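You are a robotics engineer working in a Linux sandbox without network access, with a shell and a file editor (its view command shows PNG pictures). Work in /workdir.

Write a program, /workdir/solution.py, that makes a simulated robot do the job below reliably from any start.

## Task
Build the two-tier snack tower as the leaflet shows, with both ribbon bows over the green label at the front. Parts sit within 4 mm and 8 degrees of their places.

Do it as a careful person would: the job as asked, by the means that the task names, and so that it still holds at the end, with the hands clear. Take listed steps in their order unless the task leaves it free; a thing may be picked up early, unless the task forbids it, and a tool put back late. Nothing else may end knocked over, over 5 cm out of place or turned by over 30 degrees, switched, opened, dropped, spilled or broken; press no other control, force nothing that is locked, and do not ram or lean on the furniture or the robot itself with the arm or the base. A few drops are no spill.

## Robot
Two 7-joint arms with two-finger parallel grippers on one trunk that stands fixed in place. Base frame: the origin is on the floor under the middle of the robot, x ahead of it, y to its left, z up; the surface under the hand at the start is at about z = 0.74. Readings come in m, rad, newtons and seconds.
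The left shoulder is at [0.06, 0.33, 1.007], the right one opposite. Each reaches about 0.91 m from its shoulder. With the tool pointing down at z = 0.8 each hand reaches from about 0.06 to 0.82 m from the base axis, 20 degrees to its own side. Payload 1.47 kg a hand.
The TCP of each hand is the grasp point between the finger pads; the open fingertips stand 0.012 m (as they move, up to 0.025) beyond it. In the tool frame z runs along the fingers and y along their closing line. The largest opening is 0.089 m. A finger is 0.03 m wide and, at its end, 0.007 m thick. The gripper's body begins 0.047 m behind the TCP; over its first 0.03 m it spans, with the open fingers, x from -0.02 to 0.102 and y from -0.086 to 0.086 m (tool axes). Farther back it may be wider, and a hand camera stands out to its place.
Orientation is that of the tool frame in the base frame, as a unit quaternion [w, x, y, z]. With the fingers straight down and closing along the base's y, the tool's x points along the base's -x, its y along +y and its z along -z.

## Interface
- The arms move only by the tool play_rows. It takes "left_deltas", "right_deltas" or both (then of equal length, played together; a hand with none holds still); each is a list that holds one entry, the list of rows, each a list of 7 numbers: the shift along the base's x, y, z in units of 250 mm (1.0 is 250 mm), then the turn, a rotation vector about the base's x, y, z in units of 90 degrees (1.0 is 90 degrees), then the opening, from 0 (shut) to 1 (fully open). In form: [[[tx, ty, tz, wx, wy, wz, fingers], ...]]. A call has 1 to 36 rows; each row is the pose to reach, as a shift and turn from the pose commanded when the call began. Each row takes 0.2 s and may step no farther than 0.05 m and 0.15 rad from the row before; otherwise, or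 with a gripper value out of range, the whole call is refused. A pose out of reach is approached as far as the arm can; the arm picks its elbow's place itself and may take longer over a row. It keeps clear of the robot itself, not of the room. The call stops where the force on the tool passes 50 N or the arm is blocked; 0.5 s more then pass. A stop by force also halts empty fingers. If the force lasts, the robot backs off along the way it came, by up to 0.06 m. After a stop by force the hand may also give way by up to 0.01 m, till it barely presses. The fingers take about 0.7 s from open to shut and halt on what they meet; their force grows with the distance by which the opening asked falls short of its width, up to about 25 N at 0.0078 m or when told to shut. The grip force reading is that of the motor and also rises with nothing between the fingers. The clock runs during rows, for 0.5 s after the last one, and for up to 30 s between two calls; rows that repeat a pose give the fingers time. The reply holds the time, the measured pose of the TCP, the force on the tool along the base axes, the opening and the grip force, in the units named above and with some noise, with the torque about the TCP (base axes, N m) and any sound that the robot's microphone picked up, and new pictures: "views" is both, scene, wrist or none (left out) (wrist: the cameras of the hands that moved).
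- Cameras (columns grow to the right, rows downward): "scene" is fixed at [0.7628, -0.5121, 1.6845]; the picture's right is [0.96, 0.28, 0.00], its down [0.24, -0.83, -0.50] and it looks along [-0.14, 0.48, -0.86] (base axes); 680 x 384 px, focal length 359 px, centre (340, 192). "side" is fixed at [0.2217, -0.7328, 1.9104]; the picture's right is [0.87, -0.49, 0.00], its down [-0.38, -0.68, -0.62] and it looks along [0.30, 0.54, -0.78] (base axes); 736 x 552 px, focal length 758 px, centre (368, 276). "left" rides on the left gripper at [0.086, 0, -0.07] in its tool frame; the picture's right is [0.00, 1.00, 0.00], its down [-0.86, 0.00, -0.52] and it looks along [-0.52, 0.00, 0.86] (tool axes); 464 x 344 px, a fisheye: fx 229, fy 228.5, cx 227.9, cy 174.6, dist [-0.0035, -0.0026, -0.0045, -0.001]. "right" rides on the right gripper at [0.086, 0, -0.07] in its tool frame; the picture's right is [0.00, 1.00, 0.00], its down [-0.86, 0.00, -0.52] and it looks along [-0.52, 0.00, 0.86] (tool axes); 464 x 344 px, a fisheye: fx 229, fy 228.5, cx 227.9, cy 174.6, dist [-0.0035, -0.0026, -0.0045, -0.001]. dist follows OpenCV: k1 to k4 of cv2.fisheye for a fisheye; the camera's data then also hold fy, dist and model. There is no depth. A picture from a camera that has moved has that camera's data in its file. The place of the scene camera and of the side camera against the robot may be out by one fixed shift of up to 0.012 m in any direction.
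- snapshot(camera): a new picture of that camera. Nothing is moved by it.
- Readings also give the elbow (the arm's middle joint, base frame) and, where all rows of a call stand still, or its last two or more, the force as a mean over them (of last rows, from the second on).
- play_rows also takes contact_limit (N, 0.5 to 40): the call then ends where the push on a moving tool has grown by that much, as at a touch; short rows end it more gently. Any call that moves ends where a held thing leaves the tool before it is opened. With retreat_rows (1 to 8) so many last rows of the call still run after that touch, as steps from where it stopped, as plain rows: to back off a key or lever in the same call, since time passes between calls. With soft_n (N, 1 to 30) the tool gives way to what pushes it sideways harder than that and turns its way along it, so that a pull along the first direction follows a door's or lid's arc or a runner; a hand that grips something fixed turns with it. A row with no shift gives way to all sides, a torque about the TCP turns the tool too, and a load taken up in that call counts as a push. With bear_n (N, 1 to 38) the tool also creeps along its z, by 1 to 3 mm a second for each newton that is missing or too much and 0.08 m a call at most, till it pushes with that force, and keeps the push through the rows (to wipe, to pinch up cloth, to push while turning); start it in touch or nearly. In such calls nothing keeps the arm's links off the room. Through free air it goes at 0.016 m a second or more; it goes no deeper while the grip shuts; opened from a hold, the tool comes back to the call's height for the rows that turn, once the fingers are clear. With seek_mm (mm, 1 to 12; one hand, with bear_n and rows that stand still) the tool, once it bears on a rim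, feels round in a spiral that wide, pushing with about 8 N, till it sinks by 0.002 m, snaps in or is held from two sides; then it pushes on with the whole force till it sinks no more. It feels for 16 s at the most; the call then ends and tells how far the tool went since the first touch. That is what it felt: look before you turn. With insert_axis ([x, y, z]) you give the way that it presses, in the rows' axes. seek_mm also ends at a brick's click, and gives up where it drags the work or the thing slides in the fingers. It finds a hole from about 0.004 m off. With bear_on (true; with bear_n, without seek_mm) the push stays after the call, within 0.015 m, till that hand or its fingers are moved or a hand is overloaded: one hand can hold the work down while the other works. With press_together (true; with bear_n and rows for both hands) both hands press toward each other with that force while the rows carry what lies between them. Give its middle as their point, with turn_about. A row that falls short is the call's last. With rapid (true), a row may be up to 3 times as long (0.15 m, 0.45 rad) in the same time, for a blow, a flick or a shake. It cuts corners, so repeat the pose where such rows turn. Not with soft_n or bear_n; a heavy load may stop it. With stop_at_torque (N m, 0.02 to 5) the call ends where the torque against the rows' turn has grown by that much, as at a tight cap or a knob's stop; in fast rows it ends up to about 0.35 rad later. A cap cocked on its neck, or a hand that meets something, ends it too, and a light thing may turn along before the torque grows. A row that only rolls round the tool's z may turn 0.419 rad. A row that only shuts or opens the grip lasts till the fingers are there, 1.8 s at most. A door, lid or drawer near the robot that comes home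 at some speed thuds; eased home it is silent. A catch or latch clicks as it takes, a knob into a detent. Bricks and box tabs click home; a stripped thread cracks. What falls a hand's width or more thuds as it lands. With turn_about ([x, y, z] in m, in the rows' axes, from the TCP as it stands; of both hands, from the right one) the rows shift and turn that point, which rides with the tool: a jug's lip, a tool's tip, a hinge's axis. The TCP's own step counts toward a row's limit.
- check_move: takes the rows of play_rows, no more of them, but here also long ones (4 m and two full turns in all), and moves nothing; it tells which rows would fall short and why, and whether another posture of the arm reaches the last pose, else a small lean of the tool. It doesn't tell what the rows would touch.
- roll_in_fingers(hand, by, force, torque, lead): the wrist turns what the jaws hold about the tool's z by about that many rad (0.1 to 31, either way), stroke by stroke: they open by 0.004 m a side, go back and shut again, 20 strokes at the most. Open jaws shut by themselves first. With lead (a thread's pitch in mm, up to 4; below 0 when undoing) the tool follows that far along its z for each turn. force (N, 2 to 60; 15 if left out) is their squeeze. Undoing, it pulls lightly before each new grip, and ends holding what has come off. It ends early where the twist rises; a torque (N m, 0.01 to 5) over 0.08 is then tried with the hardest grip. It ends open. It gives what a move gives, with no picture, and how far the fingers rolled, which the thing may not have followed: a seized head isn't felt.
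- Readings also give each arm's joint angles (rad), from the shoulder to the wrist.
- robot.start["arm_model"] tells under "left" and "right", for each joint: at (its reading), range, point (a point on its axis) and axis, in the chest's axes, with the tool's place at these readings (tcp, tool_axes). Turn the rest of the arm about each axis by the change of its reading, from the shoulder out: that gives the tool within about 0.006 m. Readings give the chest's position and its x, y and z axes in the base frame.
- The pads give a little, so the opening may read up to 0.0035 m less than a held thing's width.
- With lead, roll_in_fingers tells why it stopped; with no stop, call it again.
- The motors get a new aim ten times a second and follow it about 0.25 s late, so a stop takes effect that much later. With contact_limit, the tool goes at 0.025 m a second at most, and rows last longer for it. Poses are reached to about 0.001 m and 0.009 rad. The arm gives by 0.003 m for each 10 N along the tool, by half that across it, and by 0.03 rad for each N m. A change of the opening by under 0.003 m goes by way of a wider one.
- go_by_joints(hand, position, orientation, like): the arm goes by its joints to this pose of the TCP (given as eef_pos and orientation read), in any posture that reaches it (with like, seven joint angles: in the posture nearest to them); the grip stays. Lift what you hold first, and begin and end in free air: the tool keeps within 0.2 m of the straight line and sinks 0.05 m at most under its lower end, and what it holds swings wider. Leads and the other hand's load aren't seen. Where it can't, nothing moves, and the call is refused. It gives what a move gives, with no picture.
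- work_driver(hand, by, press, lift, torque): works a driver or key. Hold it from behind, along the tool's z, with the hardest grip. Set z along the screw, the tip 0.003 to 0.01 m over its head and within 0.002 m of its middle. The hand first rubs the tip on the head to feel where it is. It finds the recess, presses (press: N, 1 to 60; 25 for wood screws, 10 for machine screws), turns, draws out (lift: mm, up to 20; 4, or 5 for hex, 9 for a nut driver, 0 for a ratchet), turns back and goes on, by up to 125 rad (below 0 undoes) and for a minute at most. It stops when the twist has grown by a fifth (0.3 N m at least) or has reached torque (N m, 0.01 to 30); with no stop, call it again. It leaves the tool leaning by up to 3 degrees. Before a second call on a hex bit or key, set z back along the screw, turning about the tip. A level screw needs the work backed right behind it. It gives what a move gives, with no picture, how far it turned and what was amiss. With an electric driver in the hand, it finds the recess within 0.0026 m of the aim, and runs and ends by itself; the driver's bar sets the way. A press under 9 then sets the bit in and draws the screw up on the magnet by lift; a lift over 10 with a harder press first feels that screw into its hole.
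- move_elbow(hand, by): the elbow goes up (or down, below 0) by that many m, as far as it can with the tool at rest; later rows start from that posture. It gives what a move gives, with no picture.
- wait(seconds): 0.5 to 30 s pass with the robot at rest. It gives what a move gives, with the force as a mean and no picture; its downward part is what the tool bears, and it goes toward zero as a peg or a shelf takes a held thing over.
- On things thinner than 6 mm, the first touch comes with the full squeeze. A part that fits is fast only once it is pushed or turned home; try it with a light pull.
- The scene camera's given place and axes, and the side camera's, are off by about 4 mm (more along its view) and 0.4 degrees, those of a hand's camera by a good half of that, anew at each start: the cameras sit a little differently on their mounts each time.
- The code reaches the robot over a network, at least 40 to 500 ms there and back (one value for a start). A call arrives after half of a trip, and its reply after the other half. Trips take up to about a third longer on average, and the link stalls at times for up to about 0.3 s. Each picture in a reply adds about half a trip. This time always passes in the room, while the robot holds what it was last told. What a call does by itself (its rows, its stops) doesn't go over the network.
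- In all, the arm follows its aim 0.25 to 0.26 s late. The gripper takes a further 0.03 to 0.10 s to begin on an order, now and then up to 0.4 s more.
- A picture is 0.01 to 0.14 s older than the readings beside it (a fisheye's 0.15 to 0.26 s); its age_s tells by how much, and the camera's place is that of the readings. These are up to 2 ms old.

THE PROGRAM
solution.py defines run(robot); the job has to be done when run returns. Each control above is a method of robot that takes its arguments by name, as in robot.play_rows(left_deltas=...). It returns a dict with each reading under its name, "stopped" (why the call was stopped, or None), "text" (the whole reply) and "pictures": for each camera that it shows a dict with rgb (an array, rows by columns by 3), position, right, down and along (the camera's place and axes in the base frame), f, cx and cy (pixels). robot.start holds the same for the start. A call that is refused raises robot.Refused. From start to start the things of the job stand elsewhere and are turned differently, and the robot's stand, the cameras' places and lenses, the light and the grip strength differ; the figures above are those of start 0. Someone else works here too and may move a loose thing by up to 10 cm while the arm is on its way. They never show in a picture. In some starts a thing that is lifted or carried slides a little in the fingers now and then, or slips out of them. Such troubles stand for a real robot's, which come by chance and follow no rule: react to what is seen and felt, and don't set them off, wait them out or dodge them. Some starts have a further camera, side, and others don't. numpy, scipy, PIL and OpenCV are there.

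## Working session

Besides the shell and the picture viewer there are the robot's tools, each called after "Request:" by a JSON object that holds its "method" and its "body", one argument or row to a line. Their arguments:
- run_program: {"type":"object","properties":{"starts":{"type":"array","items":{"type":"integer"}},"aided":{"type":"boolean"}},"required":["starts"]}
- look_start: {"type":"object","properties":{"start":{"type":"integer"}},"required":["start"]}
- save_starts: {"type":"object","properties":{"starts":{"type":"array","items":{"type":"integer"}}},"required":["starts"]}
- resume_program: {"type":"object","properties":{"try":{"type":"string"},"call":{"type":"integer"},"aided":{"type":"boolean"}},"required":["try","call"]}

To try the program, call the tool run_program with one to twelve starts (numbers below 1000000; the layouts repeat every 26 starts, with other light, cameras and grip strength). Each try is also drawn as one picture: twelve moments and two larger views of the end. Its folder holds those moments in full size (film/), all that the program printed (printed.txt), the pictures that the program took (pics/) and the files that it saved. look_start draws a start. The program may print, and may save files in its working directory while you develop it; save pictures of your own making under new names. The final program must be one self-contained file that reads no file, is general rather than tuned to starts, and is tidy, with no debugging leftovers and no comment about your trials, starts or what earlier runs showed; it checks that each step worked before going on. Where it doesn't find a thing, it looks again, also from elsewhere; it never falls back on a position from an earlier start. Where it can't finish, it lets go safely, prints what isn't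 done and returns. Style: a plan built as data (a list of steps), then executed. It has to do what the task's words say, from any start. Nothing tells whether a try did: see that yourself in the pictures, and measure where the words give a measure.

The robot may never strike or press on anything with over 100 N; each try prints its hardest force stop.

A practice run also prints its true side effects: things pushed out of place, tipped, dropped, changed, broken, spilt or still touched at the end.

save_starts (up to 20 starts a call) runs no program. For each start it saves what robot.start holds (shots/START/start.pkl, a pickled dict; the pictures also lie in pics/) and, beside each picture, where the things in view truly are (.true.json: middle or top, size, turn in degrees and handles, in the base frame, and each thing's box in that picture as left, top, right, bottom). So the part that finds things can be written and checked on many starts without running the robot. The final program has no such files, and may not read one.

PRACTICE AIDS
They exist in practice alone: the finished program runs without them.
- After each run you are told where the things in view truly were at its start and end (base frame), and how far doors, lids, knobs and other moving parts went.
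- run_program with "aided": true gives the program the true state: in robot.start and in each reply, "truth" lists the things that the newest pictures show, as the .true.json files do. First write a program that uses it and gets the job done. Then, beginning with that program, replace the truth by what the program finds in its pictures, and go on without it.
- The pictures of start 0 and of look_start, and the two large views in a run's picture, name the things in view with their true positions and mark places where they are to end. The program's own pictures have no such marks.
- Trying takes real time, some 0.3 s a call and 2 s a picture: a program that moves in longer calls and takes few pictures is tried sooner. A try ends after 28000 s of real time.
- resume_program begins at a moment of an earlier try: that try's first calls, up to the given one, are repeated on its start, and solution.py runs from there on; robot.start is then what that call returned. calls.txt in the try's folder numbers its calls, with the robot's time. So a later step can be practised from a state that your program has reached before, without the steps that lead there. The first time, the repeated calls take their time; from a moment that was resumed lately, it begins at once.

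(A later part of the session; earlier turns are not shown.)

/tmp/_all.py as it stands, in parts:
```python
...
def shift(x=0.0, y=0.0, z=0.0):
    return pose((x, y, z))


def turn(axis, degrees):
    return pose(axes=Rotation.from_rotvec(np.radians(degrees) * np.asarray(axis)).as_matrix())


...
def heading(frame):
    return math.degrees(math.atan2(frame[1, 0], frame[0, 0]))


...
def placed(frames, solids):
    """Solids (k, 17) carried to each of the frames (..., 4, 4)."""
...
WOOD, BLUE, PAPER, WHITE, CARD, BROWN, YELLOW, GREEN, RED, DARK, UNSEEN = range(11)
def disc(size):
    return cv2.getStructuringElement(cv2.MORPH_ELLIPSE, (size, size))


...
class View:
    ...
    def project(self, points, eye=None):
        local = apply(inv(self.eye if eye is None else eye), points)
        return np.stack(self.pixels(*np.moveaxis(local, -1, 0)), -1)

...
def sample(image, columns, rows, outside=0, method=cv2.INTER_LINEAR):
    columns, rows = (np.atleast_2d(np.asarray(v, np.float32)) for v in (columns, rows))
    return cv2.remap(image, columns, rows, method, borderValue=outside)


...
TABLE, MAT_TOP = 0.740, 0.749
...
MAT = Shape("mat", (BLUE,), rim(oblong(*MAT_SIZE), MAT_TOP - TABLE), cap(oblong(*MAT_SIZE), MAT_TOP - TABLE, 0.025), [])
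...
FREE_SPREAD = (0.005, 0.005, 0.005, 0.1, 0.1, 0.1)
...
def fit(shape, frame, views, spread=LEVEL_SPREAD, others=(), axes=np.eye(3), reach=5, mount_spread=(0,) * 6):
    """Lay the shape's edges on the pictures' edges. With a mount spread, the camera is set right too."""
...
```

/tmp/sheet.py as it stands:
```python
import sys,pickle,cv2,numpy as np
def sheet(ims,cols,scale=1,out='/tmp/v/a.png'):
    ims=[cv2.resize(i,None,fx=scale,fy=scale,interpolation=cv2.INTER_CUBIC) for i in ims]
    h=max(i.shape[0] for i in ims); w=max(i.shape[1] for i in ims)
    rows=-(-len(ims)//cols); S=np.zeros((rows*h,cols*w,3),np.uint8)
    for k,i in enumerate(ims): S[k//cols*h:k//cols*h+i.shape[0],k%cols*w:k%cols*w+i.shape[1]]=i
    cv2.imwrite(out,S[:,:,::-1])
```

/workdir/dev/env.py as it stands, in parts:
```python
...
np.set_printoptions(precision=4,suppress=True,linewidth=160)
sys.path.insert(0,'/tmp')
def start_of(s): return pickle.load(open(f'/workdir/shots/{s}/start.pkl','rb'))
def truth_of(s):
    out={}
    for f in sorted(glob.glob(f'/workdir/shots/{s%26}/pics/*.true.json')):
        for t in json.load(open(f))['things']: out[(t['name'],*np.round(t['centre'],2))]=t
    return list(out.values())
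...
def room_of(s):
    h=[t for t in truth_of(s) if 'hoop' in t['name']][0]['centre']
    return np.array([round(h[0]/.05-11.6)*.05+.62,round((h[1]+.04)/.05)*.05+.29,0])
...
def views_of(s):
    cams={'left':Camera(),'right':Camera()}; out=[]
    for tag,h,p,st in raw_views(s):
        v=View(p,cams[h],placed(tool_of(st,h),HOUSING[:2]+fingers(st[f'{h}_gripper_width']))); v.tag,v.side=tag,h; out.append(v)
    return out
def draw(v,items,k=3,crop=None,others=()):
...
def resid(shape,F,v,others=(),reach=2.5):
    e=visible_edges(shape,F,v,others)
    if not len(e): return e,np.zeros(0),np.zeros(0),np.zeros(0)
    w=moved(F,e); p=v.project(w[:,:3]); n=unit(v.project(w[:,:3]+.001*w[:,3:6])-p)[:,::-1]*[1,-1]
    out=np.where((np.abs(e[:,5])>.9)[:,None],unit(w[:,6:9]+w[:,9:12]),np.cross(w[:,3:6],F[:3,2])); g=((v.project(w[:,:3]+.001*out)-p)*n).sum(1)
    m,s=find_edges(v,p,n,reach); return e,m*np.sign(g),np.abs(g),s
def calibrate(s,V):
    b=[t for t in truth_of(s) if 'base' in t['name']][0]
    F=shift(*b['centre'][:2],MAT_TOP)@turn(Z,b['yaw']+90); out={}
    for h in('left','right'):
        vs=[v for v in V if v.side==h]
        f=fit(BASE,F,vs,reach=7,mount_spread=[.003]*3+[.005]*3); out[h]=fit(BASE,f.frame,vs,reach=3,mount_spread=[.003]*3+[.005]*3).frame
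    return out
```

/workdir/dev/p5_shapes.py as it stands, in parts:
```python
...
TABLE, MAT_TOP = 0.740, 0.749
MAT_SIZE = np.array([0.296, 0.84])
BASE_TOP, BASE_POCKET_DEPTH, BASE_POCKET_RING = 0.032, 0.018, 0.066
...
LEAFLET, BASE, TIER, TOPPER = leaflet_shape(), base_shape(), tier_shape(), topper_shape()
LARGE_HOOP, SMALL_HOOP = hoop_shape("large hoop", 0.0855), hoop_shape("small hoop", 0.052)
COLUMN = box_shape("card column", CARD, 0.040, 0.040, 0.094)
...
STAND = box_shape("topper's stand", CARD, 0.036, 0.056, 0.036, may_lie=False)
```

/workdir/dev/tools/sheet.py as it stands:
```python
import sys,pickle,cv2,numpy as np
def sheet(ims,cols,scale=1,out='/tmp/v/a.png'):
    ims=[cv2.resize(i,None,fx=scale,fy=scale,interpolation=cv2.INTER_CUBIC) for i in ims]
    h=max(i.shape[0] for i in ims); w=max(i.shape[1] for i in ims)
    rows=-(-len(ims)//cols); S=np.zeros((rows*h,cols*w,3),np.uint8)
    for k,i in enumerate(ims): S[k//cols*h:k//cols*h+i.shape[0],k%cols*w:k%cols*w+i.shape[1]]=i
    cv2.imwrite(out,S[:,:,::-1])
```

```bash
cd /workdir/dev; cat > /tmp/t.py <<'E'
import sys; sys.path.insert(0,'/workdir/dev')
from env import *
for s in range(26):
    T=truth_of(s); r=room_of(s)
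    st=start_of(s)
    print(s,'room',r[:2],list(st['pictures']),len(T))
    print('   ',' | '.join(f"{t['name'][:4]} {t['centre'][0]:.2f},{t['centre'][1]:.2f}"+(f" T{t['tilt']:.0f}" if t['tilt']>5 else '') for t in sorted(T,key=lambda t:t['name']) if t['name'][:3] in('cho','pan','tof','car','tow')))
E
python3 /tmp/t.py
```

```text
0 room [ 0.62 -0.01] ['scene', 'right', 'left', 'side'] 16
    card 0.50,-0.16 | choc 0.46,0.23 | choc 0.73,0.34 | choc 0.60,0.33 | choc 0.84,0.25 | pand 0.77,0.28 | pand 0.54,0.17 | pand 0.75,-0.05 | pand 0.49,0.31 | toff 0.57,0.27 | toff 0.41,0.42 | toff 0.33,0.08 | toff 0.67,0.16 | towe 0.56,0.01
1 room [0.62 0.04] ['scene', 'right', 'left', 'side'] 16
    card 0.50,-0.12 | choc 0.68,0.35 | choc 0.58,0.41 | choc 0.62,0.20 | choc 0.72,0.50 | pand 0.80,0.37 | pand 0.48,0.52 | pand 0.46,0.41 | pand 0.74,0.36 | toff 0.47,0.36 | toff 0.51,0.42 | toff 0.50,0.12 | toff 0.48,0.05 | towe 0.66,0.06
2 room [ 0.62 -0.16] ['scene', 'right', 'left', 'side'] 16
    card 0.47,-0.34 | choc 0.60,0.11 | choc 0.75,0.20 | choc 0.63,0.32 | choc 0.63,0.22 | pand 0.77,0.10 | pand 0.57,0.01 | pand 0.69,0.32 | pand 0.39,-0.01 T90 | toff 0.49,0.22 | toff 0.76,0.32 | toff 0.75,-0.14 | toff 0.77,0.15 | towe 0.59,-0.16
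3 room [ 0.62 -0.06] ['scene', 'right', 'left', 'side'] 16
    card 0.49,-0.23 | choc 0.84,0.26 T90 | choc 0.78,0.45 T90 | choc 0.38,0.24 T90 | choc 0.69,0.21 | pand 0.85,0.18 T90 | pand 0.64,0.20 | pand 0.75,-0.05 | pand 0.61,0.28 | toff 0.51,0.10 | toff 0.59,0.19 | toff 0.53,0.26 | toff 0.46,0.01 | towe 0.59,-0.05
4 room [0.62 0.04] ['scene', 'right', 'left', 'side'] 16
    card 0.47,-0.14 | choc 0.69,0.59 T90 | choc 0.91,0.34 | choc 0.65,0.19 | choc 0.51,0.21 | pand 0.38,0.32 T90 | pand 0.69,0.51 T63 | pand 0.85,0.32 | pand 0.59,0.54 | toff 0.62,0.48 | toff 0.50,0.42 | toff 0.52,0.51 T90 | toff 0.83,0.36 T90 | towe 0.59,0.04
5 room [0.62 0.04] ['scene', 'right', 'left', 'side'] 16
    card 0.47,-0.14 | choc 0.57,0.54 | choc 0.62,0.53 | choc 0.49,0.28 | choc 0.80,0.40 | pand 0.84,0.32 T90 | pand 0.65,0.41 | pand 0.65,0.34 | pand 0.59,0.40 | toff 0.67,0.19 | toff 0.67,0.54 | toff 0.75,0.12 | toff 0.49,0.34 | towe 0.47,0.08
6 room [ 0.62 -0.06] ['scene', 'right', 'left', 'side'] 16
    card 0.56,-0.21 | choc 0.61,0.40 | choc 0.70,0.20 | choc 0.46,0.13 | choc 0.80,0.34 | pand 0.62,0.28 | pand 0.56,0.19 | pand 0.51,0.44 | pand 0.88,0.18 | toff 0.74,0.06 | toff 0.50,0.35 | toff 0.73,0.42 T90 | toff 0.68,0.14 | towe 0.59,-0.06
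7 room [ 0.62 -0.01] ['scene', 'right', 'left', 'side'] 16
    card 0.50,-0.18 | choc 0.58,0.31 | choc 0.65,0.23 | choc 0.66,0.47 | choc 0.83,0.35 T90 | pand 0.73,0.10 | pand 0.75,0.48 | pand 0.60,0.18 | pand 0.51,0.20 | toff 0.51,0.31 | toff 0.47,0.38 | toff 0.65,0.35 | toff 0.61,0.25 | towe 0.59,-0.01
8 room [ 0.67 -0.01] ['scene', 'right', 'left', 'side'] 16
    card 0.47,-0.11 | choc 0.59,0.38 | choc 0.60,0.16 | choc 0.44,0.22 | choc 0.74,0.50 T90 | pand 0.61,0.22 | pand 0.76,0.29 | pand 0.76,0.14 | pand 0.89,0.30 T90 | toff 0.55,0.14 | toff 0.46,0.09 T90 | toff 0.78,0.04 | toff 0.55,0.24 | towe 0.65,-0.01
9 room [0.62 0.04] ['scene', 'right', 'left', 'side'] 16
    card 0.39,0.21 T90 | choc 0.88,0.31 | choc 0.65,0.34 | choc 0.80,0.46 | choc 0.72,0.28 | pand 0.54,0.26 | pand 0.70,0.41 | pand 0.47,0.28 | pand 0.40,-0.07 T90 | toff 0.65,0.26 | toff 0.62,0.45 | toff 0.70,0.50 | toff 0.75,0.19 | towe 0.59,0.04
10 room [ 0.62 -0.06] ['scene', 'right', 'left', 'side'] 16
    card 0.58,-0.26 | choc 0.81,0.23 | choc 0.83,0.34 | choc 0.53,0.15 | choc 0.39,0.27 T90 | pand 0.59,0.13 | pand 0.75,0.24 | pand 0.75,-0.08 | pand 0.38,-0.07 T90 | toff 0.59,0.45 | toff 0.52,0.24 | toff 0.52,0.10 | toff 0.70,0.25 | towe 0.59,-0.06
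11 room [0.62 0.04] ['scene', 'right', 'left', 'side'] 16
    card 0.49,-0.15 | choc 0.49,0.43 | choc 0.69,0.54 | choc 0.63,0.28 | choc 0.90,0.32 | pand 0.55,0.54 T90 | pand 0.76,0.45 | pand 0.48,0.18 | pand 0.67,0.20 | toff 0.59,0.35 | toff 0.51,0.30 | toff 0.65,0.33 | toff 0.72,0.23 | towe 0.64,0.04
12 room [0.62 0.04] ['scene', 'right', 'left', 'side'] 16
    card 0.48,0.02 | choc 0.50,0.42 | choc 0.68,0.21 | choc 0.74,0.51 | choc 0.74,0.21 | pand 0.60,0.21 | pand 0.84,0.29 | pand 0.68,0.56 | pand 0.60,0.37 | toff 0.45,0.27 | toff 0.61,0.50 | toff 0.47,0.34 | toff 0.65,0.45 | towe 0.64,0.04
13 room [ 0.62 -0.01] ['scene', 'right', 'left', 'side'] 16
    card 0.51,-0.20 | choc 0.75,0.47 | choc 0.47,0.21 | choc 0.71,0.30 | choc 0.51,0.14 | pand 0.84,0.41 T90 | pand 0.75,0.08 | pand 0.39,0.29 T90 | pand 0.62,0.48 T90 | toff 0.72,0.21 | toff 0.52,0.37 | toff 0.61,0.18 | toff 0.40,0.03 T90 | towe 0.59,-0.01
14 room [0.62 0.04] ['scene', 'right', 'left', 'side'] 16
    card 0.42,0.01 | choc 0.69,0.51 | choc 0.52,0.52 | choc 0.70,0.41 | choc 0.74,0.04 | pand 0.66,0.19 | pand 0.52,0.35 | pand 0.46,0.43 | pand 0.38,0.08 T90 | toff 0.52,0.44 | toff 0.47,0.26 | toff 0.82,0.39 T90 | toff 0.64,0.34 | towe 0.59,0.04
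15 room [0.62 0.14] ['scene', 'right', 'left', 'side'] 16
    card 0.39,0.05 T90 | choc 0.74,0.44 | choc 0.69,0.29 | choc 0.51,0.48 | choc 0.71,0.35 | pand 0.55,0.39 | pand 0.51,0.32 | pand 0.60,0.65 | pand 0.47,0.41 | toff 0.46,0.22 | toff 0.46,0.62 T90 | toff 0.82,0.46 | toff 0.64,0.44 | towe 0.59,0.14
16 room [ 0.62 -0.06] ['scene', 'right', 'left', 'side'] 16
    card 0.38,-0.19 T90 | choc 0.57,0.35 | choc 0.48,0.14 | choc 0.59,0.09 | choc 0.72,0.15 | pand 0.75,0.33 | pand 0.87,0.17 | pand 0.40,0.03 T90 | pand 0.68,0.26 | toff 0.77,0.26 | toff 0.69,0.41 | toff 0.49,0.19 | toff 0.63,0.42 | towe 0.59,-0.06
17 room [0.67 0.04] ['scene', 'right', 'left', 'side'] 16
    card 0.54,-0.12 | choc 0.65,0.32 | choc 0.61,0.41 | choc 0.79,0.52 | choc 0.70,0.40 | pand 0.56,0.41 | pand 0.45,0.09 T90 | pand 0.87,0.34 | pand 0.55,0.23 | toff 0.74,0.18 | toff 0.64,0.51 | toff 0.77,0.23 | toff 0.70,0.52 | towe 0.65,0.04
18 room [ 0.62 -0.06] ['scene', 'right', 'left', 'side'] 16
    card 0.50,-0.22 | choc 0.72,0.43 | choc 0.76,-0.02 | choc 0.55,0.45 T90 | choc 0.50,0.41 | pand 0.80,0.20 | pand 0.88,0.22 | pand 0.74,-0.13 | pand 0.65,0.34 | toff 0.66,0.28 | toff 0.52,0.23 | toff 0.74,0.25 | toff 0.49,0.09 | towe 0.59,-0.06
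19 room [ 0.62 -0.06] ['scene', 'right', 'left', 'side'] 16
    card 0.74,-0.13 | choc 0.65,-0.01 | choc 0.57,0.28 | choc 0.52,0.37 | choc 0.48,0.28 | pand 0.59,0.07 | pand 0.85,0.26 T90 | pand 0.71,0.18 | pand 0.66,0.21 | toff 0.71,0.40 | toff 0.52,0.12 | toff 0.40,0.21 T90 | toff 0.90,0.20 | towe 0.49,-0.19
20 room [ 0.62 -0.06] ['scene', 'right', 'left', 'side'] 16
    card 0.38,-0.19 T90 | choc 0.53,0.16 | choc 0.80,0.22 | choc 0.80,0.41 | choc 0.64,0.42 | pand 0.51,0.44 | pand 0.71,0.29 | pand 0.77,0.28 | pand 0.65,0.35 | toff 0.56,0.21 | toff 0.49,0.33 | toff 0.41,-0.10 T90 | toff 0.52,0.21 | towe 0.59,-0.06
21 room [0.62 0.04] ['scene', 'right', 'left', 'side'] 16
    card 0.75,-0.01 | choc 0.73,0.08 | choc 0.49,0.21 | choc 0.79,0.52 | choc 0.50,0.31 | pand 0.46,0.37 | pand 0.74,0.29 | pand 0.56,0.33 | pand 0.39,0.11 T90 | toff 0.82,0.35 | toff 0.70,0.53 T90 | toff 0.65,0.31 | toff 0.67,0.44 | towe 0.59,0.04
22 room [0.62 0.04] ['scene', 'right', 'left', 'side'] 16
    card 0.93,-0.26 | choc 0.52,0.54 T90 | choc 0.55,0.31 | choc 0.67,0.19 | choc 0.73,0.18 | pand 0.74,0.50 | pand 0.59,0.45 | pand 0.39,0.15 | pand 0.84,0.42 | toff 0.62,0.37 | toff 0.75,0.35 | toff 0.59,0.24 | toff 0.88,0.33 | towe 0.59,0.04
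23 room [ 0.67 -0.01] ['scene', 'right', 'left', 'side'] 16
    card 0.63,-0.20 | choc 0.85,0.25 | choc 0.74,0.12 | choc 0.54,0.18 | choc 0.65,0.27 | pand 0.82,0.37 | pand 0.51,0.27 | pand 0.94,0.31 | pand 0.69,0.44 | toff 0.47,0.45 | toff 0.57,0.31 | toff 0.61,0.36 | toff 0.65,0.15 | towe 0.56,0.00
24 room [ 0.67 -0.11] ['scene', 'right', 'left', 'side'] 16
    card 0.57,-0.28 | choc 0.82,0.35 | choc 0.66,0.40 | choc 0.44,0.16 T90 | choc 0.57,0.14 | pand 0.64,0.30 | pand 0.54,0.06 | pand 0.74,0.27 | pand 0.88,0.28 | toff 0.90,0.20 | toff 0.76,0.22 | toff 0.57,0.20 | toff 0.44,-0.02 T90 | towe 0.70,-0.04
25 room [0.62 0.04] ['scene', 'right', 'left', 'side'] 16
    card 0.47,-0.15 | choc 0.61,0.18 | choc 0.67,0.20 | choc 0.51,0.54 T90 | choc 0.39,0.23 T90 | pand 0.77,0.33 | pand 0.85,0.43 T90 | pand 0.75,0.25 | pand 0.46,0.28 | toff 0.70,0.52 | toff 0.61,0.39 | toff 0.46,0.38 | toff 0.74,0.10 | towe 0.59,0.04
```

```bash
cd /workdir/dev; sed -i "s#sys.path.insert(0,'/tmp')#sys.path.insert(0,'/workdir/dev/tools')#" env.py; cat > /tmp/t.py <<'E'
import sys; sys.path.insert(0,'/workdir/dev')
from env import *
V=views_of(4)
print([(v.tag,v.side) for v in V])
sheet([v.image for v in V],4,1)
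E
python3 /tmp/t.py
```

```text
[('survey', 'right'), ('survey', 'right'), ('survey', 'right'), ('survey', 'right'), ('calib', 'right'), ('calib', 'right'), ('calib', 'right'), ('calib', 'left'), ('calib', 'left'), ('calib', 'left'), ('survey', 'left'), ('survey', 'left'), ('survey', 'left'), ('survey', 'left'), ('survey', 'left'), ('survey', 'left')]
```

View /tmp/v/a.png

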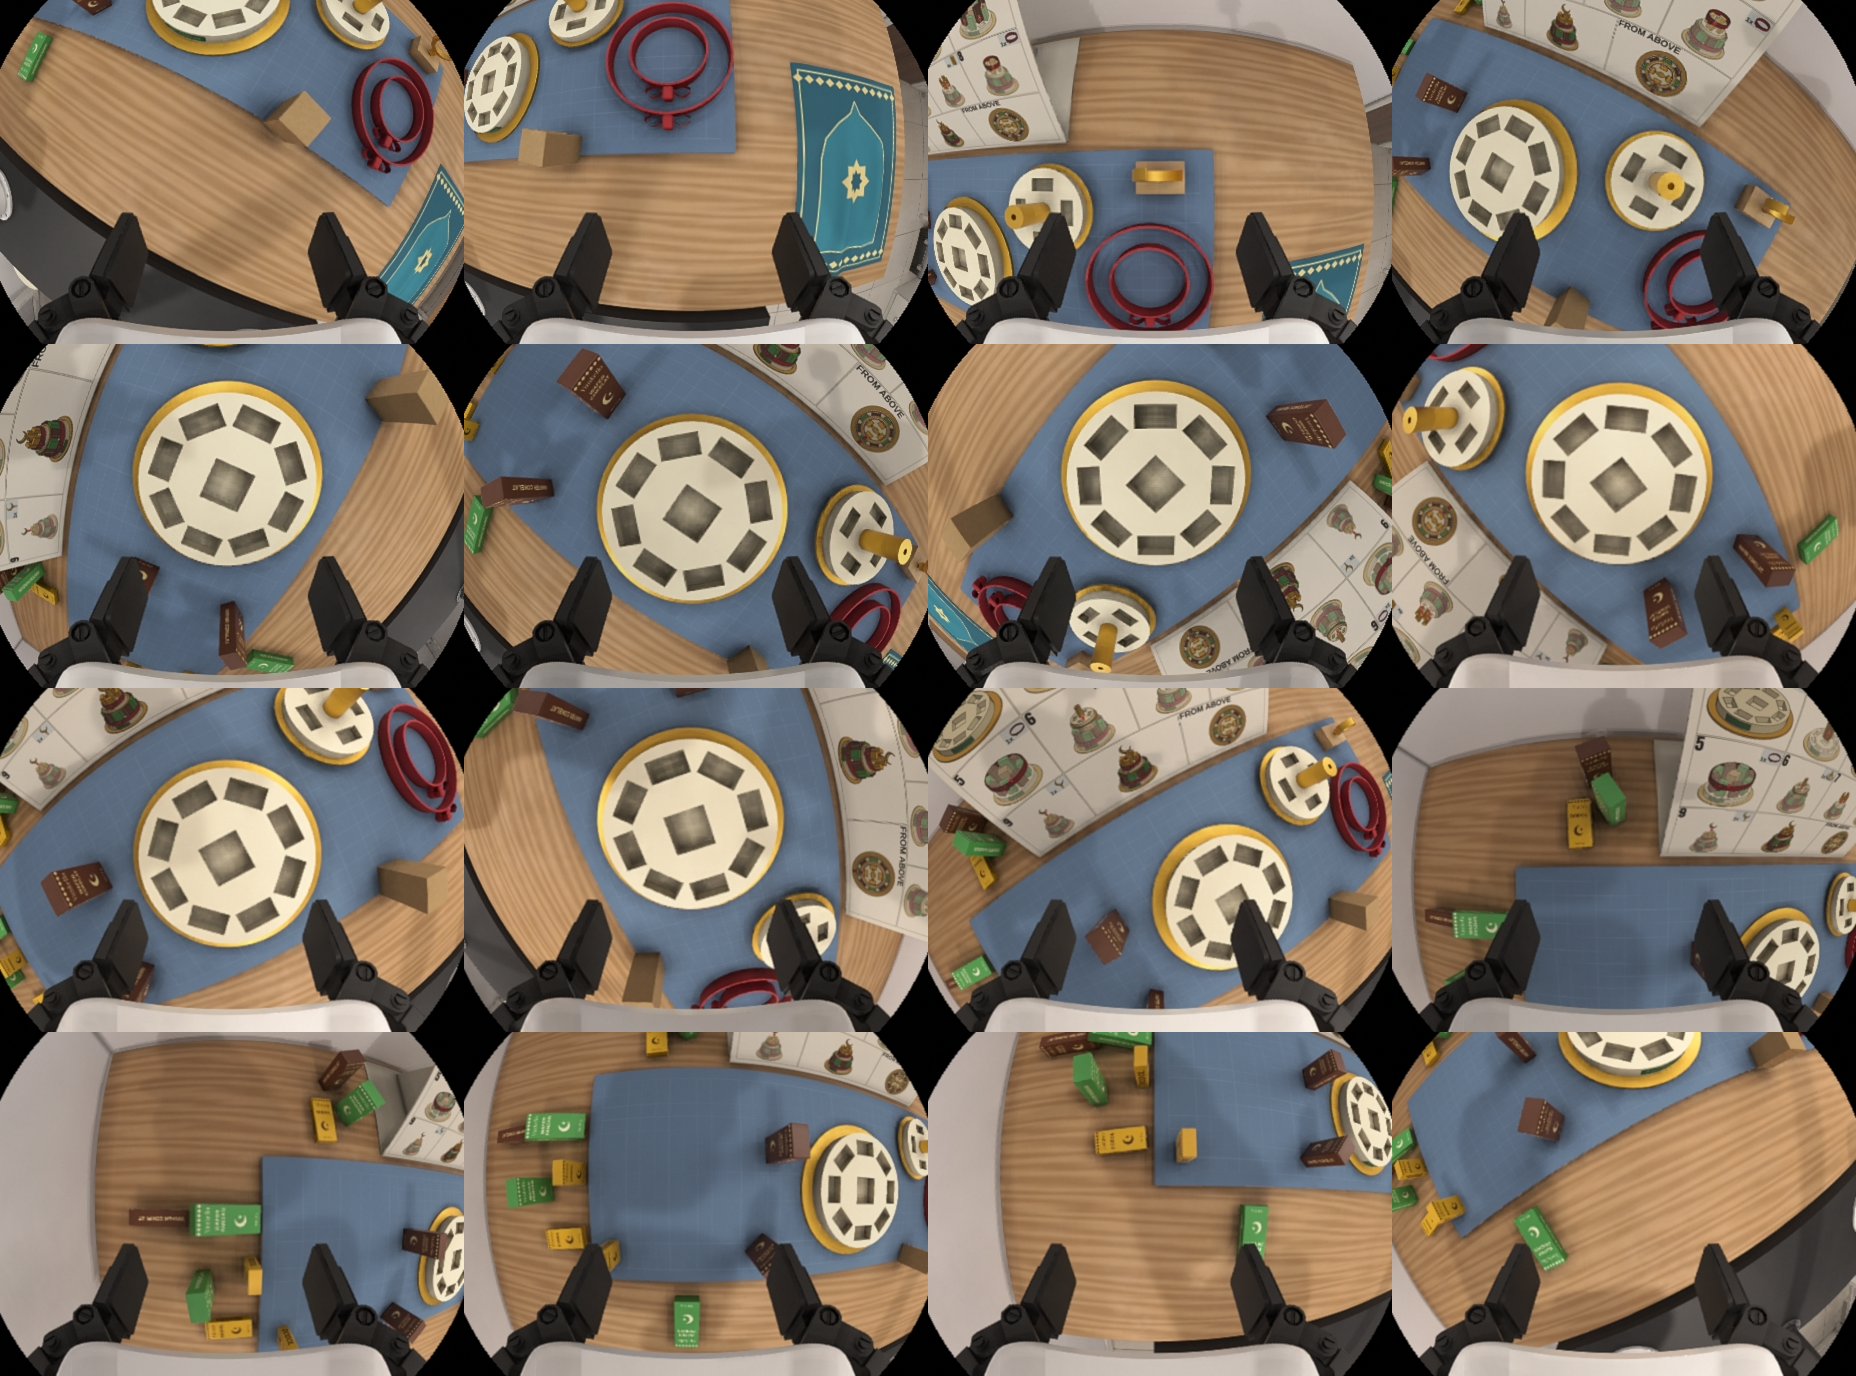

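```bash
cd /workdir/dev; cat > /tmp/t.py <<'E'
import sys,time; sys.path.insert(0,'/workdir/dev')
from env import *
# check mat / leaflet / hoop / tier / topper dims by residuals
for s in (4,22,3,13,16):
    V=views_of(s); calibrate(s,V)
    r=room_of(s)
    f=fit(MAT,shift(r[0],r[1],TABLE),V,reach=10,spread=(.01,.01,0,0,0,.02)); f=fit(MAT,f.frame,V,reach=8,spread=(.01,.01,0,0,0,.02))
    print(s,'mat',f.frame[:3,3]-r,heading(f.frame),f.support)
    acc={}
    for v in V:
        e,m,g,st=resid(MAT,f.frame,v,reach=12)
        for row,mm,gg,ss in zip(e,m,g,st):
            if ss>10 and gg>.3: acc.setdefault(tuple(row[9:11].round().astype(int).tolist()),[]).append(mm/gg)
    print({k:(round(float(np.median(a)),1),len(a)) for k,a in acc.items()})
E
python3 /tmp/t.py
```

```text
4 mat [ 0.0057 -0.0006  0.74  ] 0.061613953947271684 0.5514950166112956
{(0, -1): (-1.3, 29), (-1, 0): (-6.2, 116), (1, 0): (2.8, 246), (0, 1): (-0.3, 40)}
22 mat [ 0.0057 -0.0005  0.74  ] 0.01716061766763213 0.4653130287648054
{(0, -1): (-1.4, 29), (-1, 0): (0.9, 98), (1, 0): (3.2, 246), (0, 1): (-1.3, 32)}
3 mat [0.0023 0.0095 0.74  ] 0.2115774421248991 0.566066066066066
{(0, -1): (-2.5, 32), (1, 0): (0.9, 307), (-1, 0): (2.0, 109), (0, 1): (-0.5, 30)}
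13 mat [ 0.0064 -0.      0.74  ] 0.14829918841413584 0.5634807417974322
{(0, -1): (-1.5, 33), (1, 0): (1.2, 313), (-1, 0): (-0.6, 133), (0, 1): (-1.9, 32)}
16 mat [0.0053 0.002  0.74  ] 0.10728879926034601 0.4508426966292135
{(0, -1): (-1.1, 33), (1, 0): (0.5, 309), (-1, 0): (2.1, 121), (0, 1): (-3.4, 24)}
```

```bash
cd /workdir/dev; cat > /tmp/t.py <<'E'
import sys,time; sys.path.insert(0,'/workdir/dev')
from env import *
ims=[]
for s in (4,22,3,13,16,23):
    V=views_of(s); calibrate(s,V)
    r=room_of(s)
    xs=np.arange(-.45,.42,.002); ys=np.arange(-.8,.75,.002)
    G=np.stack(np.meshgrid(xs,ys,indexing='ij'),-1); pts=np.dstack([G+r[:2],np.full(G.shape[:2],MAT_TOP)])
    L=[];I=[]
    for v in V:
        p=v.project(pts); l=sample(v.labels,p[...,0],p[...,1],UNSEEN,cv2.INTER_NEAREST); L.append(l)
        i=sample(v.image,p[...,0],p[...,1]).astype(np.float32); i[(l==UNSEEN)|(l==DARK)]=np.nan; I.append(i)
    L=np.array(L); b=(L==BLUE).sum(0); w=(L==WOOD).sum(0)
    m=(b>w)&(b>0)
    m=cv2.morphologyEx(m.astype(np.uint8),cv2.MORPH_OPEN,disc(9)); n,lab,stats,_=cv2.connectedComponentsWithStats(m); k=1+stats[1:,4].argmax(); m=lab==k
    i,j=np.nonzero(m)
    rows=[np.nonzero(m[:,c])[0] for c in range(j.min()+20,j.max()-20)]; cols=[np.nonzero(m[c])[0] for c in range(i.min()+20,i.max()-20)]
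    print(s,'x',np.median([xs[a[0]] for a in rows]),np.median([xs[a[-1]] for a in rows]),'y',np.median([ys[a[0]] for a in cols]),np.median([ys[a[-1]] for a in cols]))
    import warnings; warnings.simplefilter('ignore')
    if s in(4,16): ims.append(np.nan_to_num(np.nanmedian(I,0)).astype(np.uint8)[::-1,::-1])
sheet(ims,1,1.5)
E
python3 /tmp/t.py
```

```text
4 x -0.16199999999999976 0.15200000000000052 y -0.23999999999999955 0.41800000000000104
22 x -0.16399999999999976 0.15200000000000052 y -0.23999999999999955 0.41600000000000104
3 x -0.16599999999999976 0.14800000000000052 y -0.22999999999999954 0.42800000000000105
13 x -0.16199999999999976 0.15200000000000052 y -0.23999999999999955 0.41800000000000104
16 x -0.16199999999999976 0.15200000000000052 y -0.23999999999999955 0.41600000000000104
23 x -0.16199999999999976 0.15400000000000053 y -0.22799999999999954 0.41800000000000104
```

View /tmp/v/a.png

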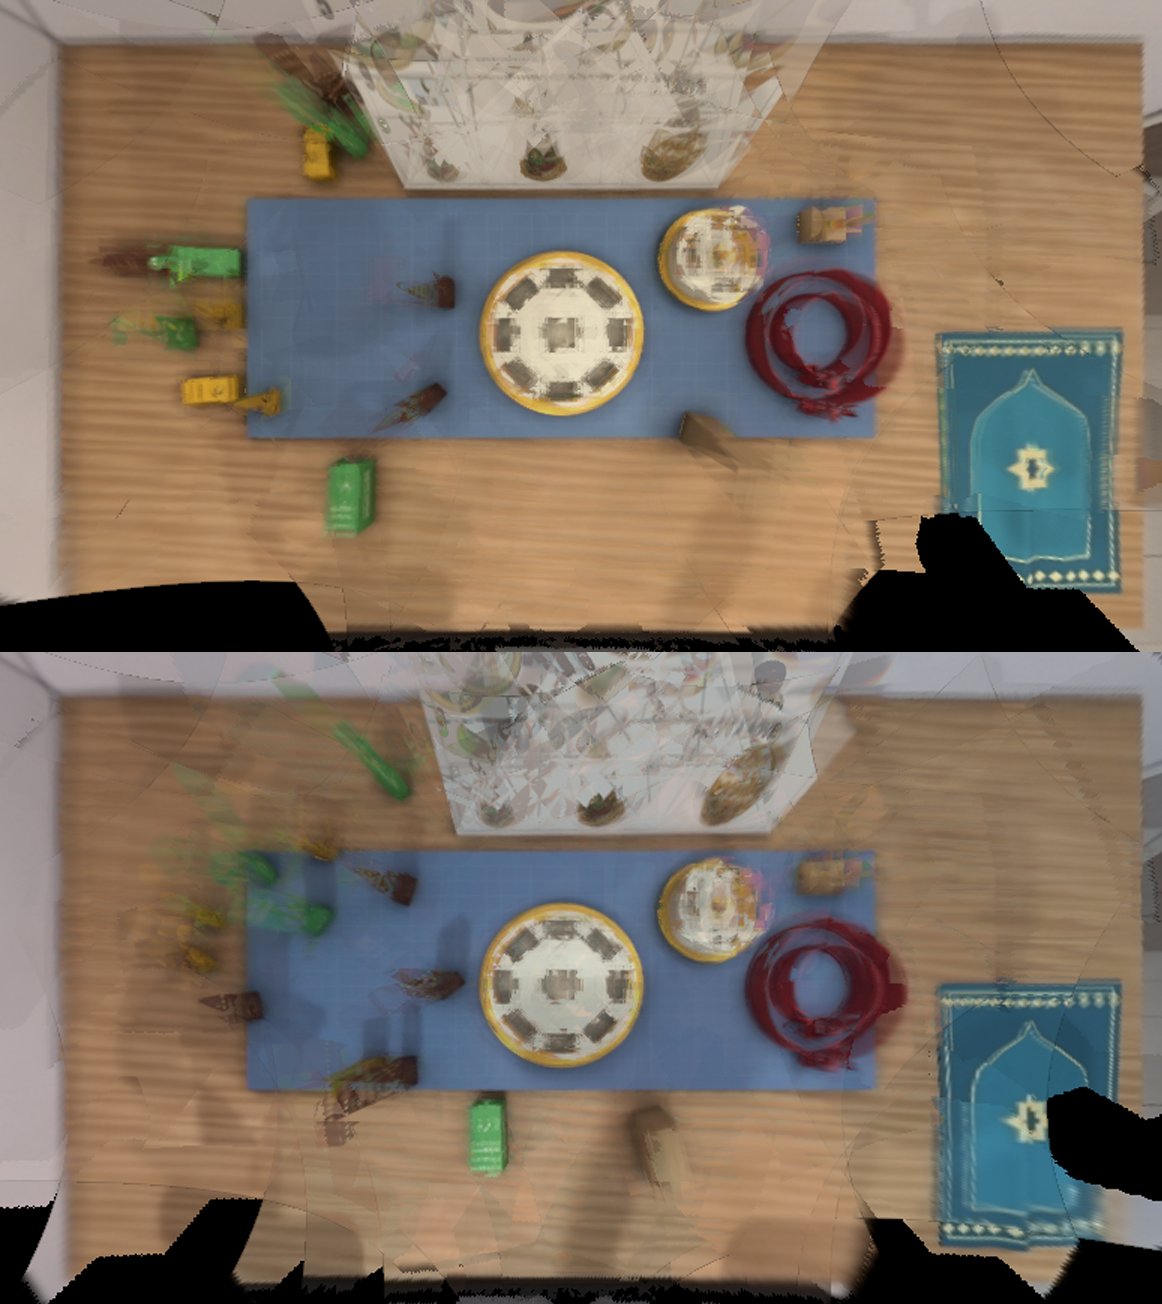

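```bash
cd /workdir/dev; sed -i 's/MAT_SIZE = np.array(\[0.296, 0.84\])/MAT_SIZE = np.array([0.32, 0.84])/' p5_shapes.py; cat > /tmp/t.py <<'E'
import sys,time; sys.path.insert(0,'/workdir/dev')
from env import *
def groups(shape,F,V,key,reach=3,others=()):
    acc={}
    for v in V:
        e,m,g,st=resid(shape,F,v,reach=reach,others=others)
        for row,mm,gg,ss in zip(e,m,g,st):
            if ss>6 and gg>.4: acc.setdefault(key(row),[]).append(mm/gg)
    return {k:(round(float(np.median(a)),2),len(a)) for k,a in sorted(acc.items())}
ims=[]
for s in (4,22,3,13):
    V=views_of(s); calibrate(s,V); r=room_of(s)
    T={t['name']:t for t in truth_of(s)}
    print(s,[ (k,t['centre'],t['size'],t['yaw'],t['foot_top_z']) for k,t in T.items() if k[:3] in('upp','lar','sma','cre','car')] if s==4 else '')
    t=T['upper tier']; F=shift(*t['centre'][:2],MAT_TOP)@turn(Z,t['yaw']+90)
    f=fit(TIER,F,V,spread=(.005,.005,.003,0,0,.1)); print(' tier',(f.frame-F)[:3,3]*1e3,heading(f.frame),f.support)
    print('   ',groups(TIER,F,V,lambda e:(round(e[2]*1e3) if abs(e[5])<.5 else -1,round(np.hypot(*e[:2])*1e3) if np.hypot(*e[:2])>.055 or np.hypot(*e[:2])<.02 else 0)))
    h=np.array(T['large ribbon hoop']['centre'])+[.0095,0,0]; F=shift(*h[:2],MAT_TOP)
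    for sh in (LARGE_HOOP,SMALL_HOOP):
        f=fit(sh,F,V,spread=(.005,.005,0,0,0,.1)); print(' ',sh.name,(f.frame-F)[:3,3]*1e3,heading(f.frame),f.support)
        print('   ',groups(sh,f.frame,V,lambda e:(round(e[2]*1e3) if abs(e[5])<.5 else -1,round(np.hypot(*e[:2])*1e3) if np.hypot(*e[:2])<sh.size[0]/2+.0002 else 0),reach=2))
        if s==4 and sh is LARGE_HOOP: ims.append(draw(V[1],[(sh,f.frame),(SMALL_HOOP,f.frame)],4,640))
    F=shift(h[0]+.1365,h[1]-.0145,MAT_TOP+.038)
    f=fit(TOPPER,F,V,spread=FREE_SPREAD); print(' top',(f.frame-F)[:3,3]*1e3,f.frame[:3,2],heading(f.frame),f.support)
    g=fit(STAND,shift(h[0]+.1365,h[1]-.0145,MAT_TOP),V,others=placed(f.frame,TOPPER.solids)); print(' stand',(g.frame[:3,3]-F[:3,3])*1e3,heading(g.frame),g.support)
    print('   ',groups(STAND,g.frame,V,lambda e:(round(e[2]*1e3) if abs(e[5])<.5 else -1,round(abs(e[3])))))
    if s==4: ims+= [draw(V[k],[(TOPPER,f.frame),(STAND,g.frame)],8,640) for k in(2,3)]
    t=T['card column']; F=shift(*t['centre'][:2],t['foot_top_z'][0])@turn(Z,t['yaw']+90)
    f=fit(COLUMN,F,V); print(' col',(f.frame-F)[:3,3]*1e3,heading(f.frame)-heading(F),f.support)
    print('   ',groups(COLUMN,F,V,lambda e:(round(e[2]*1e3) if abs(e[5])<.5 else -1,)))
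    if s==4: ims+= [draw(V[k],[(COLUMN,f.frame)],6,640) for k in(0,)]
    F=shift(r[0]+.17,r[1],TABLE)
    f=fit(LEAFLET,F,V,spread=(.01,.01,.01,0,.1,.1),reach=10); f=fit(LEAFLET,f.frame,V,spread=(.01,.01,.01,0,.1,.1),reach=5);print(' leaf',(f.frame-F)[:3,3]*1e3,f.frame[:3,2],heading(f.frame),f.support)
    if s==4: ims+= [draw(V[k],[(LEAFLET,f.frame)],1.4) for k in(2,11)]
sheet(ims,3)
E
python3 /tmp/t.py
```

```text
4 [('card column', [0.468, -0.139, 0.796], [0.04, 0.04, 0.094], -12.0, [0.749, 0.843]), ('upper tier', [0.69, -0.15, 0.799], [0.132, 0.132, 0.1], -90.0, [0.749, 0.849]), ('large ribbon hoop', [0.58, -0.29, 0.762], [0.171, 0.19, 0.026], -90.0, [0.749, 0.775])]
 tier [ 0.0456 -0.2504  0.8814] -0.006084400027362416 0.7920193470374849
    {(-1, 13): (0.02, 157), (30, 0): (-0.02, 685), (30, 59): (-1.09, 440), (100, 3): (-0.05, 60), (100, 13): (-0.13, 154)}
  large hoop [0.4542 0.078  0.    ] -0.36010713962853386 0.818705035971223
    {(-1, 82): (0.51, 66), (-1, 85): (0.09, 5), (-1, 86): (0.22, 60), (0, 82): (0.78, 117), (0, 85): (0.92, 146), (24, 0): (-0.48, 32), (24, 86): (1.77, 16), (26, 82): (0.04, 257), (26, 85): (0.2, 262)}
  small hoop [5.3688 0.4482 0.    ] -0.06486560272473695 0.8020750199521149
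    {(-1, 49): (0.32, 54), (-1, 52): (0.3, 55), (0, 49): (0.5, 93), (0, 52): (1.25, 140), (24, 0): (-0.27, 44), (24, 52): (1.55, 8), (26, 49): (-0.17, 246), (26, 52): (0.47, 244)}
 top [-6.4481  3.4276 -0.7062] [0.0456 0.0063 0.9989] 0.8679220283087521 0.3988439306358382
 stand [ -0.8349   5.1829 -38.    ] -0.2084789665047823 0.49333333333333335
    {(-1, 0): (0.25, 38), (0, 0): (0.03, 45), (0, 1): (-1.93, 17), (36, 0): (-0.22, 59), (36, 1): (1.25, 29)}
 col [-0.3552 -0.1847  0.    ] 0.15524138197410764 0.8301886792452831
    {(-1,): (-0.24, 266), (0,): (0.19, 135), (94,): (-0.46, 205)}
 leaf [-0.8518 -0.0508  4.9745] [0.0287 0.     0.9996] 0.00804380341868815 0.9384615384615385
22 
 tier [ 0.0816 -0.7701  1.1026] 0.016979986580108252 0.6750924784217016
    {(-1, 13): (0.01, 153), (30, 0): (-0.12, 677), (30, 59): (-1.3, 435), (100, 3): (-0.13, 60), (100, 13): (-0.11, 157)}
  large hoop [-0.1572 -0.8846  0.    ] -0.38297026637497783 0.7602639296187683
    {(-1, 82): (0.81, 65), (-1, 85): (0.98, 5), (-1, 86): (-0.06, 58), (0, 82): (0.56, 114), (0, 85): (0.94, 146), (24, 0): (-0.05, 29), (24, 86): (1.16, 16), (26, 82): (0.03, 262), (26, 85): (0.08, 248)}
  small hoop [ 4.9549 -0.3568  0.    ] -0.00814660309974691 0.7469975980784628
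    {(-1, 49): (0.12, 55), (-1, 52): (0.43, 52), (0, 49): (0.39, 98), (0, 52): (1.28, 142), (24, 0): (0.31, 35), (24, 52): (1.08, 8), (26, 49): (-0.51, 243), (26, 52): (0.32, 238)}
 top [-5.5002  2.5917  7.1112] [0.0204 0.0025 0.9998] -0.05424122559295028 0.4276729559748428
 stand [ -1.2889   6.3714 -38.    ] -0.5533167770257892 0.40359897172236503
    {(-1, 0): (0.91, 42), (0, 0): (0.14, 47), (0, 1): (-2.4, 17), (36, 0): (-0.98, 59), (36, 1): (0.83, 29)}
 col [-1.0903 -0.0379  0.    ] 1.312236378118314 0.5570291777188329
    {(-1,): (-0.11, 89), (0,): (0.59, 34), (94,): (-1.03, 69)}
 leaf [-1.1716 -0.0874  5.3444] [0.0308 0.     0.9995] 0.0058925246138572685 0.8423423423423423
3 
 tier [-0.4147  0.0444  1.6455] 0.05503577542110552 0.7886904761904762
    {(-1, 13): (0.08, 214), (30, 0): (0.0, 759), (30, 59): (-0.85, 489), (100, 3): (0.08, 71), (100, 13): (0.02, 192)}
  large hoop [0.449  1.0441 0.    ] -0.37336644858222967 0.7410772225827384
    {(-1, 82): (0.28, 72), (-1, 85): (0.47, 10), (-1, 86): (-0.02, 62), (0, 82): (0.78, 128), (0, 85): (0.81, 142), (24, 0): (-0.42, 32), (24, 86): (2.21, 20), (26, 82): (-0.01, 274), (26, 85): (0.08, 263)}
  small hoop [5.53   1.1935 0.    ] -0.6150251988637495 0.7281812125249834
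    {(-1, 49): (-0.06, 57), (-1, 52): (0.8, 60), (0, 49): (0.43, 110), (0, 52): (1.21, 159), (24, 0): (0.0, 45), (24, 52): (2.23, 10), (26, 49): (-0.2, 266), (26, 52): (0.39, 266)}
 top [-1.0353  0.2058  9.4005] [-0.0489  0.0404  0.998 ] 2.465046834988341 0.39918533604887985
 stand [  3.7395   4.7592 -38.    ] -1.1439204194224204 0.35943775100401604
    {(-1, 0): (0.94, 58), (0, 0): (-1.53, 45), (0, 1): (-0.56, 18), (36, 0): (-0.18, 82), (36, 1): (0.62, 46)}
 col [0.4556 0.418  0.    ] 0.23644649290362452 0.7417061611374408
    {(-1,): (-0.06, 292), (0,): (0.41, 146), (94,): (-0.38, 225)}
 leaf [ -1.2268 -13.6501   5.0773] [ 0.0314 -0.0001  0.9995] -0.19965304628014027 0.836996336996337
13 
 tier [0.8617 0.4761 1.0544] 0.1677345314946869 0.7931547619047619
    {(-1, 13): (-0.08, 204), (30, 0): (-0.2, 754), (30, 59): (-1.03, 493), (100, 3): (-0.42, 77), (100, 13): (-0.31, 189)}
  large hoop [1.0616 0.5368 0.    ] 0.023289818193447595 0.7493606138107417
    {(-1, 82): (0.36, 69), (-1, 85): (-0.11, 15), (-1, 86): (-0.49, 56), (0, 82): (0.66, 124), (0, 85): (0.79, 137), (24, 0): (-0.88, 30), (24, 86): (-0.08, 18), (26, 82): (0.11, 271), (26, 85): (0.08, 264)}
  small hoop [6.3367 0.6781 0.    ] -0.32254287988674246 0.7454667562122229
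    {(-1, 49): (-0.05, 63), (-1, 52): (0.23, 64), (0, 49): (0.32, 110), (0, 52): (1.01, 148), (24, 0): (-0.35, 47), (24, 52): (1.77, 10), (26, 49): (-0.22, 260), (26, 52): (0.33, 256)}
 top [-4.9963  4.4287  0.5356] [ 0.0943 -0.0063  0.9955] -4.822606674777129 0.3344262295081967
 stand [  0.1325   4.4635 -38.    ] 6.215147997661943 0.38146551724137934
    {(-1, 0): (-0.48, 55), (0, 0): (0.55, 47), (0, 1): (-1.5, 16), (36, 0): (-1.78, 95), (36, 1): (-0.05, 45)}
 col [0.995  0.2366 0.    ] -0.6703035762762113 0.7696827262044653
    {(-1,): (-0.36, 303), (0,): (0.69, 131), (94,): (-0.36, 213)}
 leaf [-0.6512  0.6172  5.7473] [ 0.0417 -0.      0.9991] -0.006881921616006736 0.8870673952641166
```

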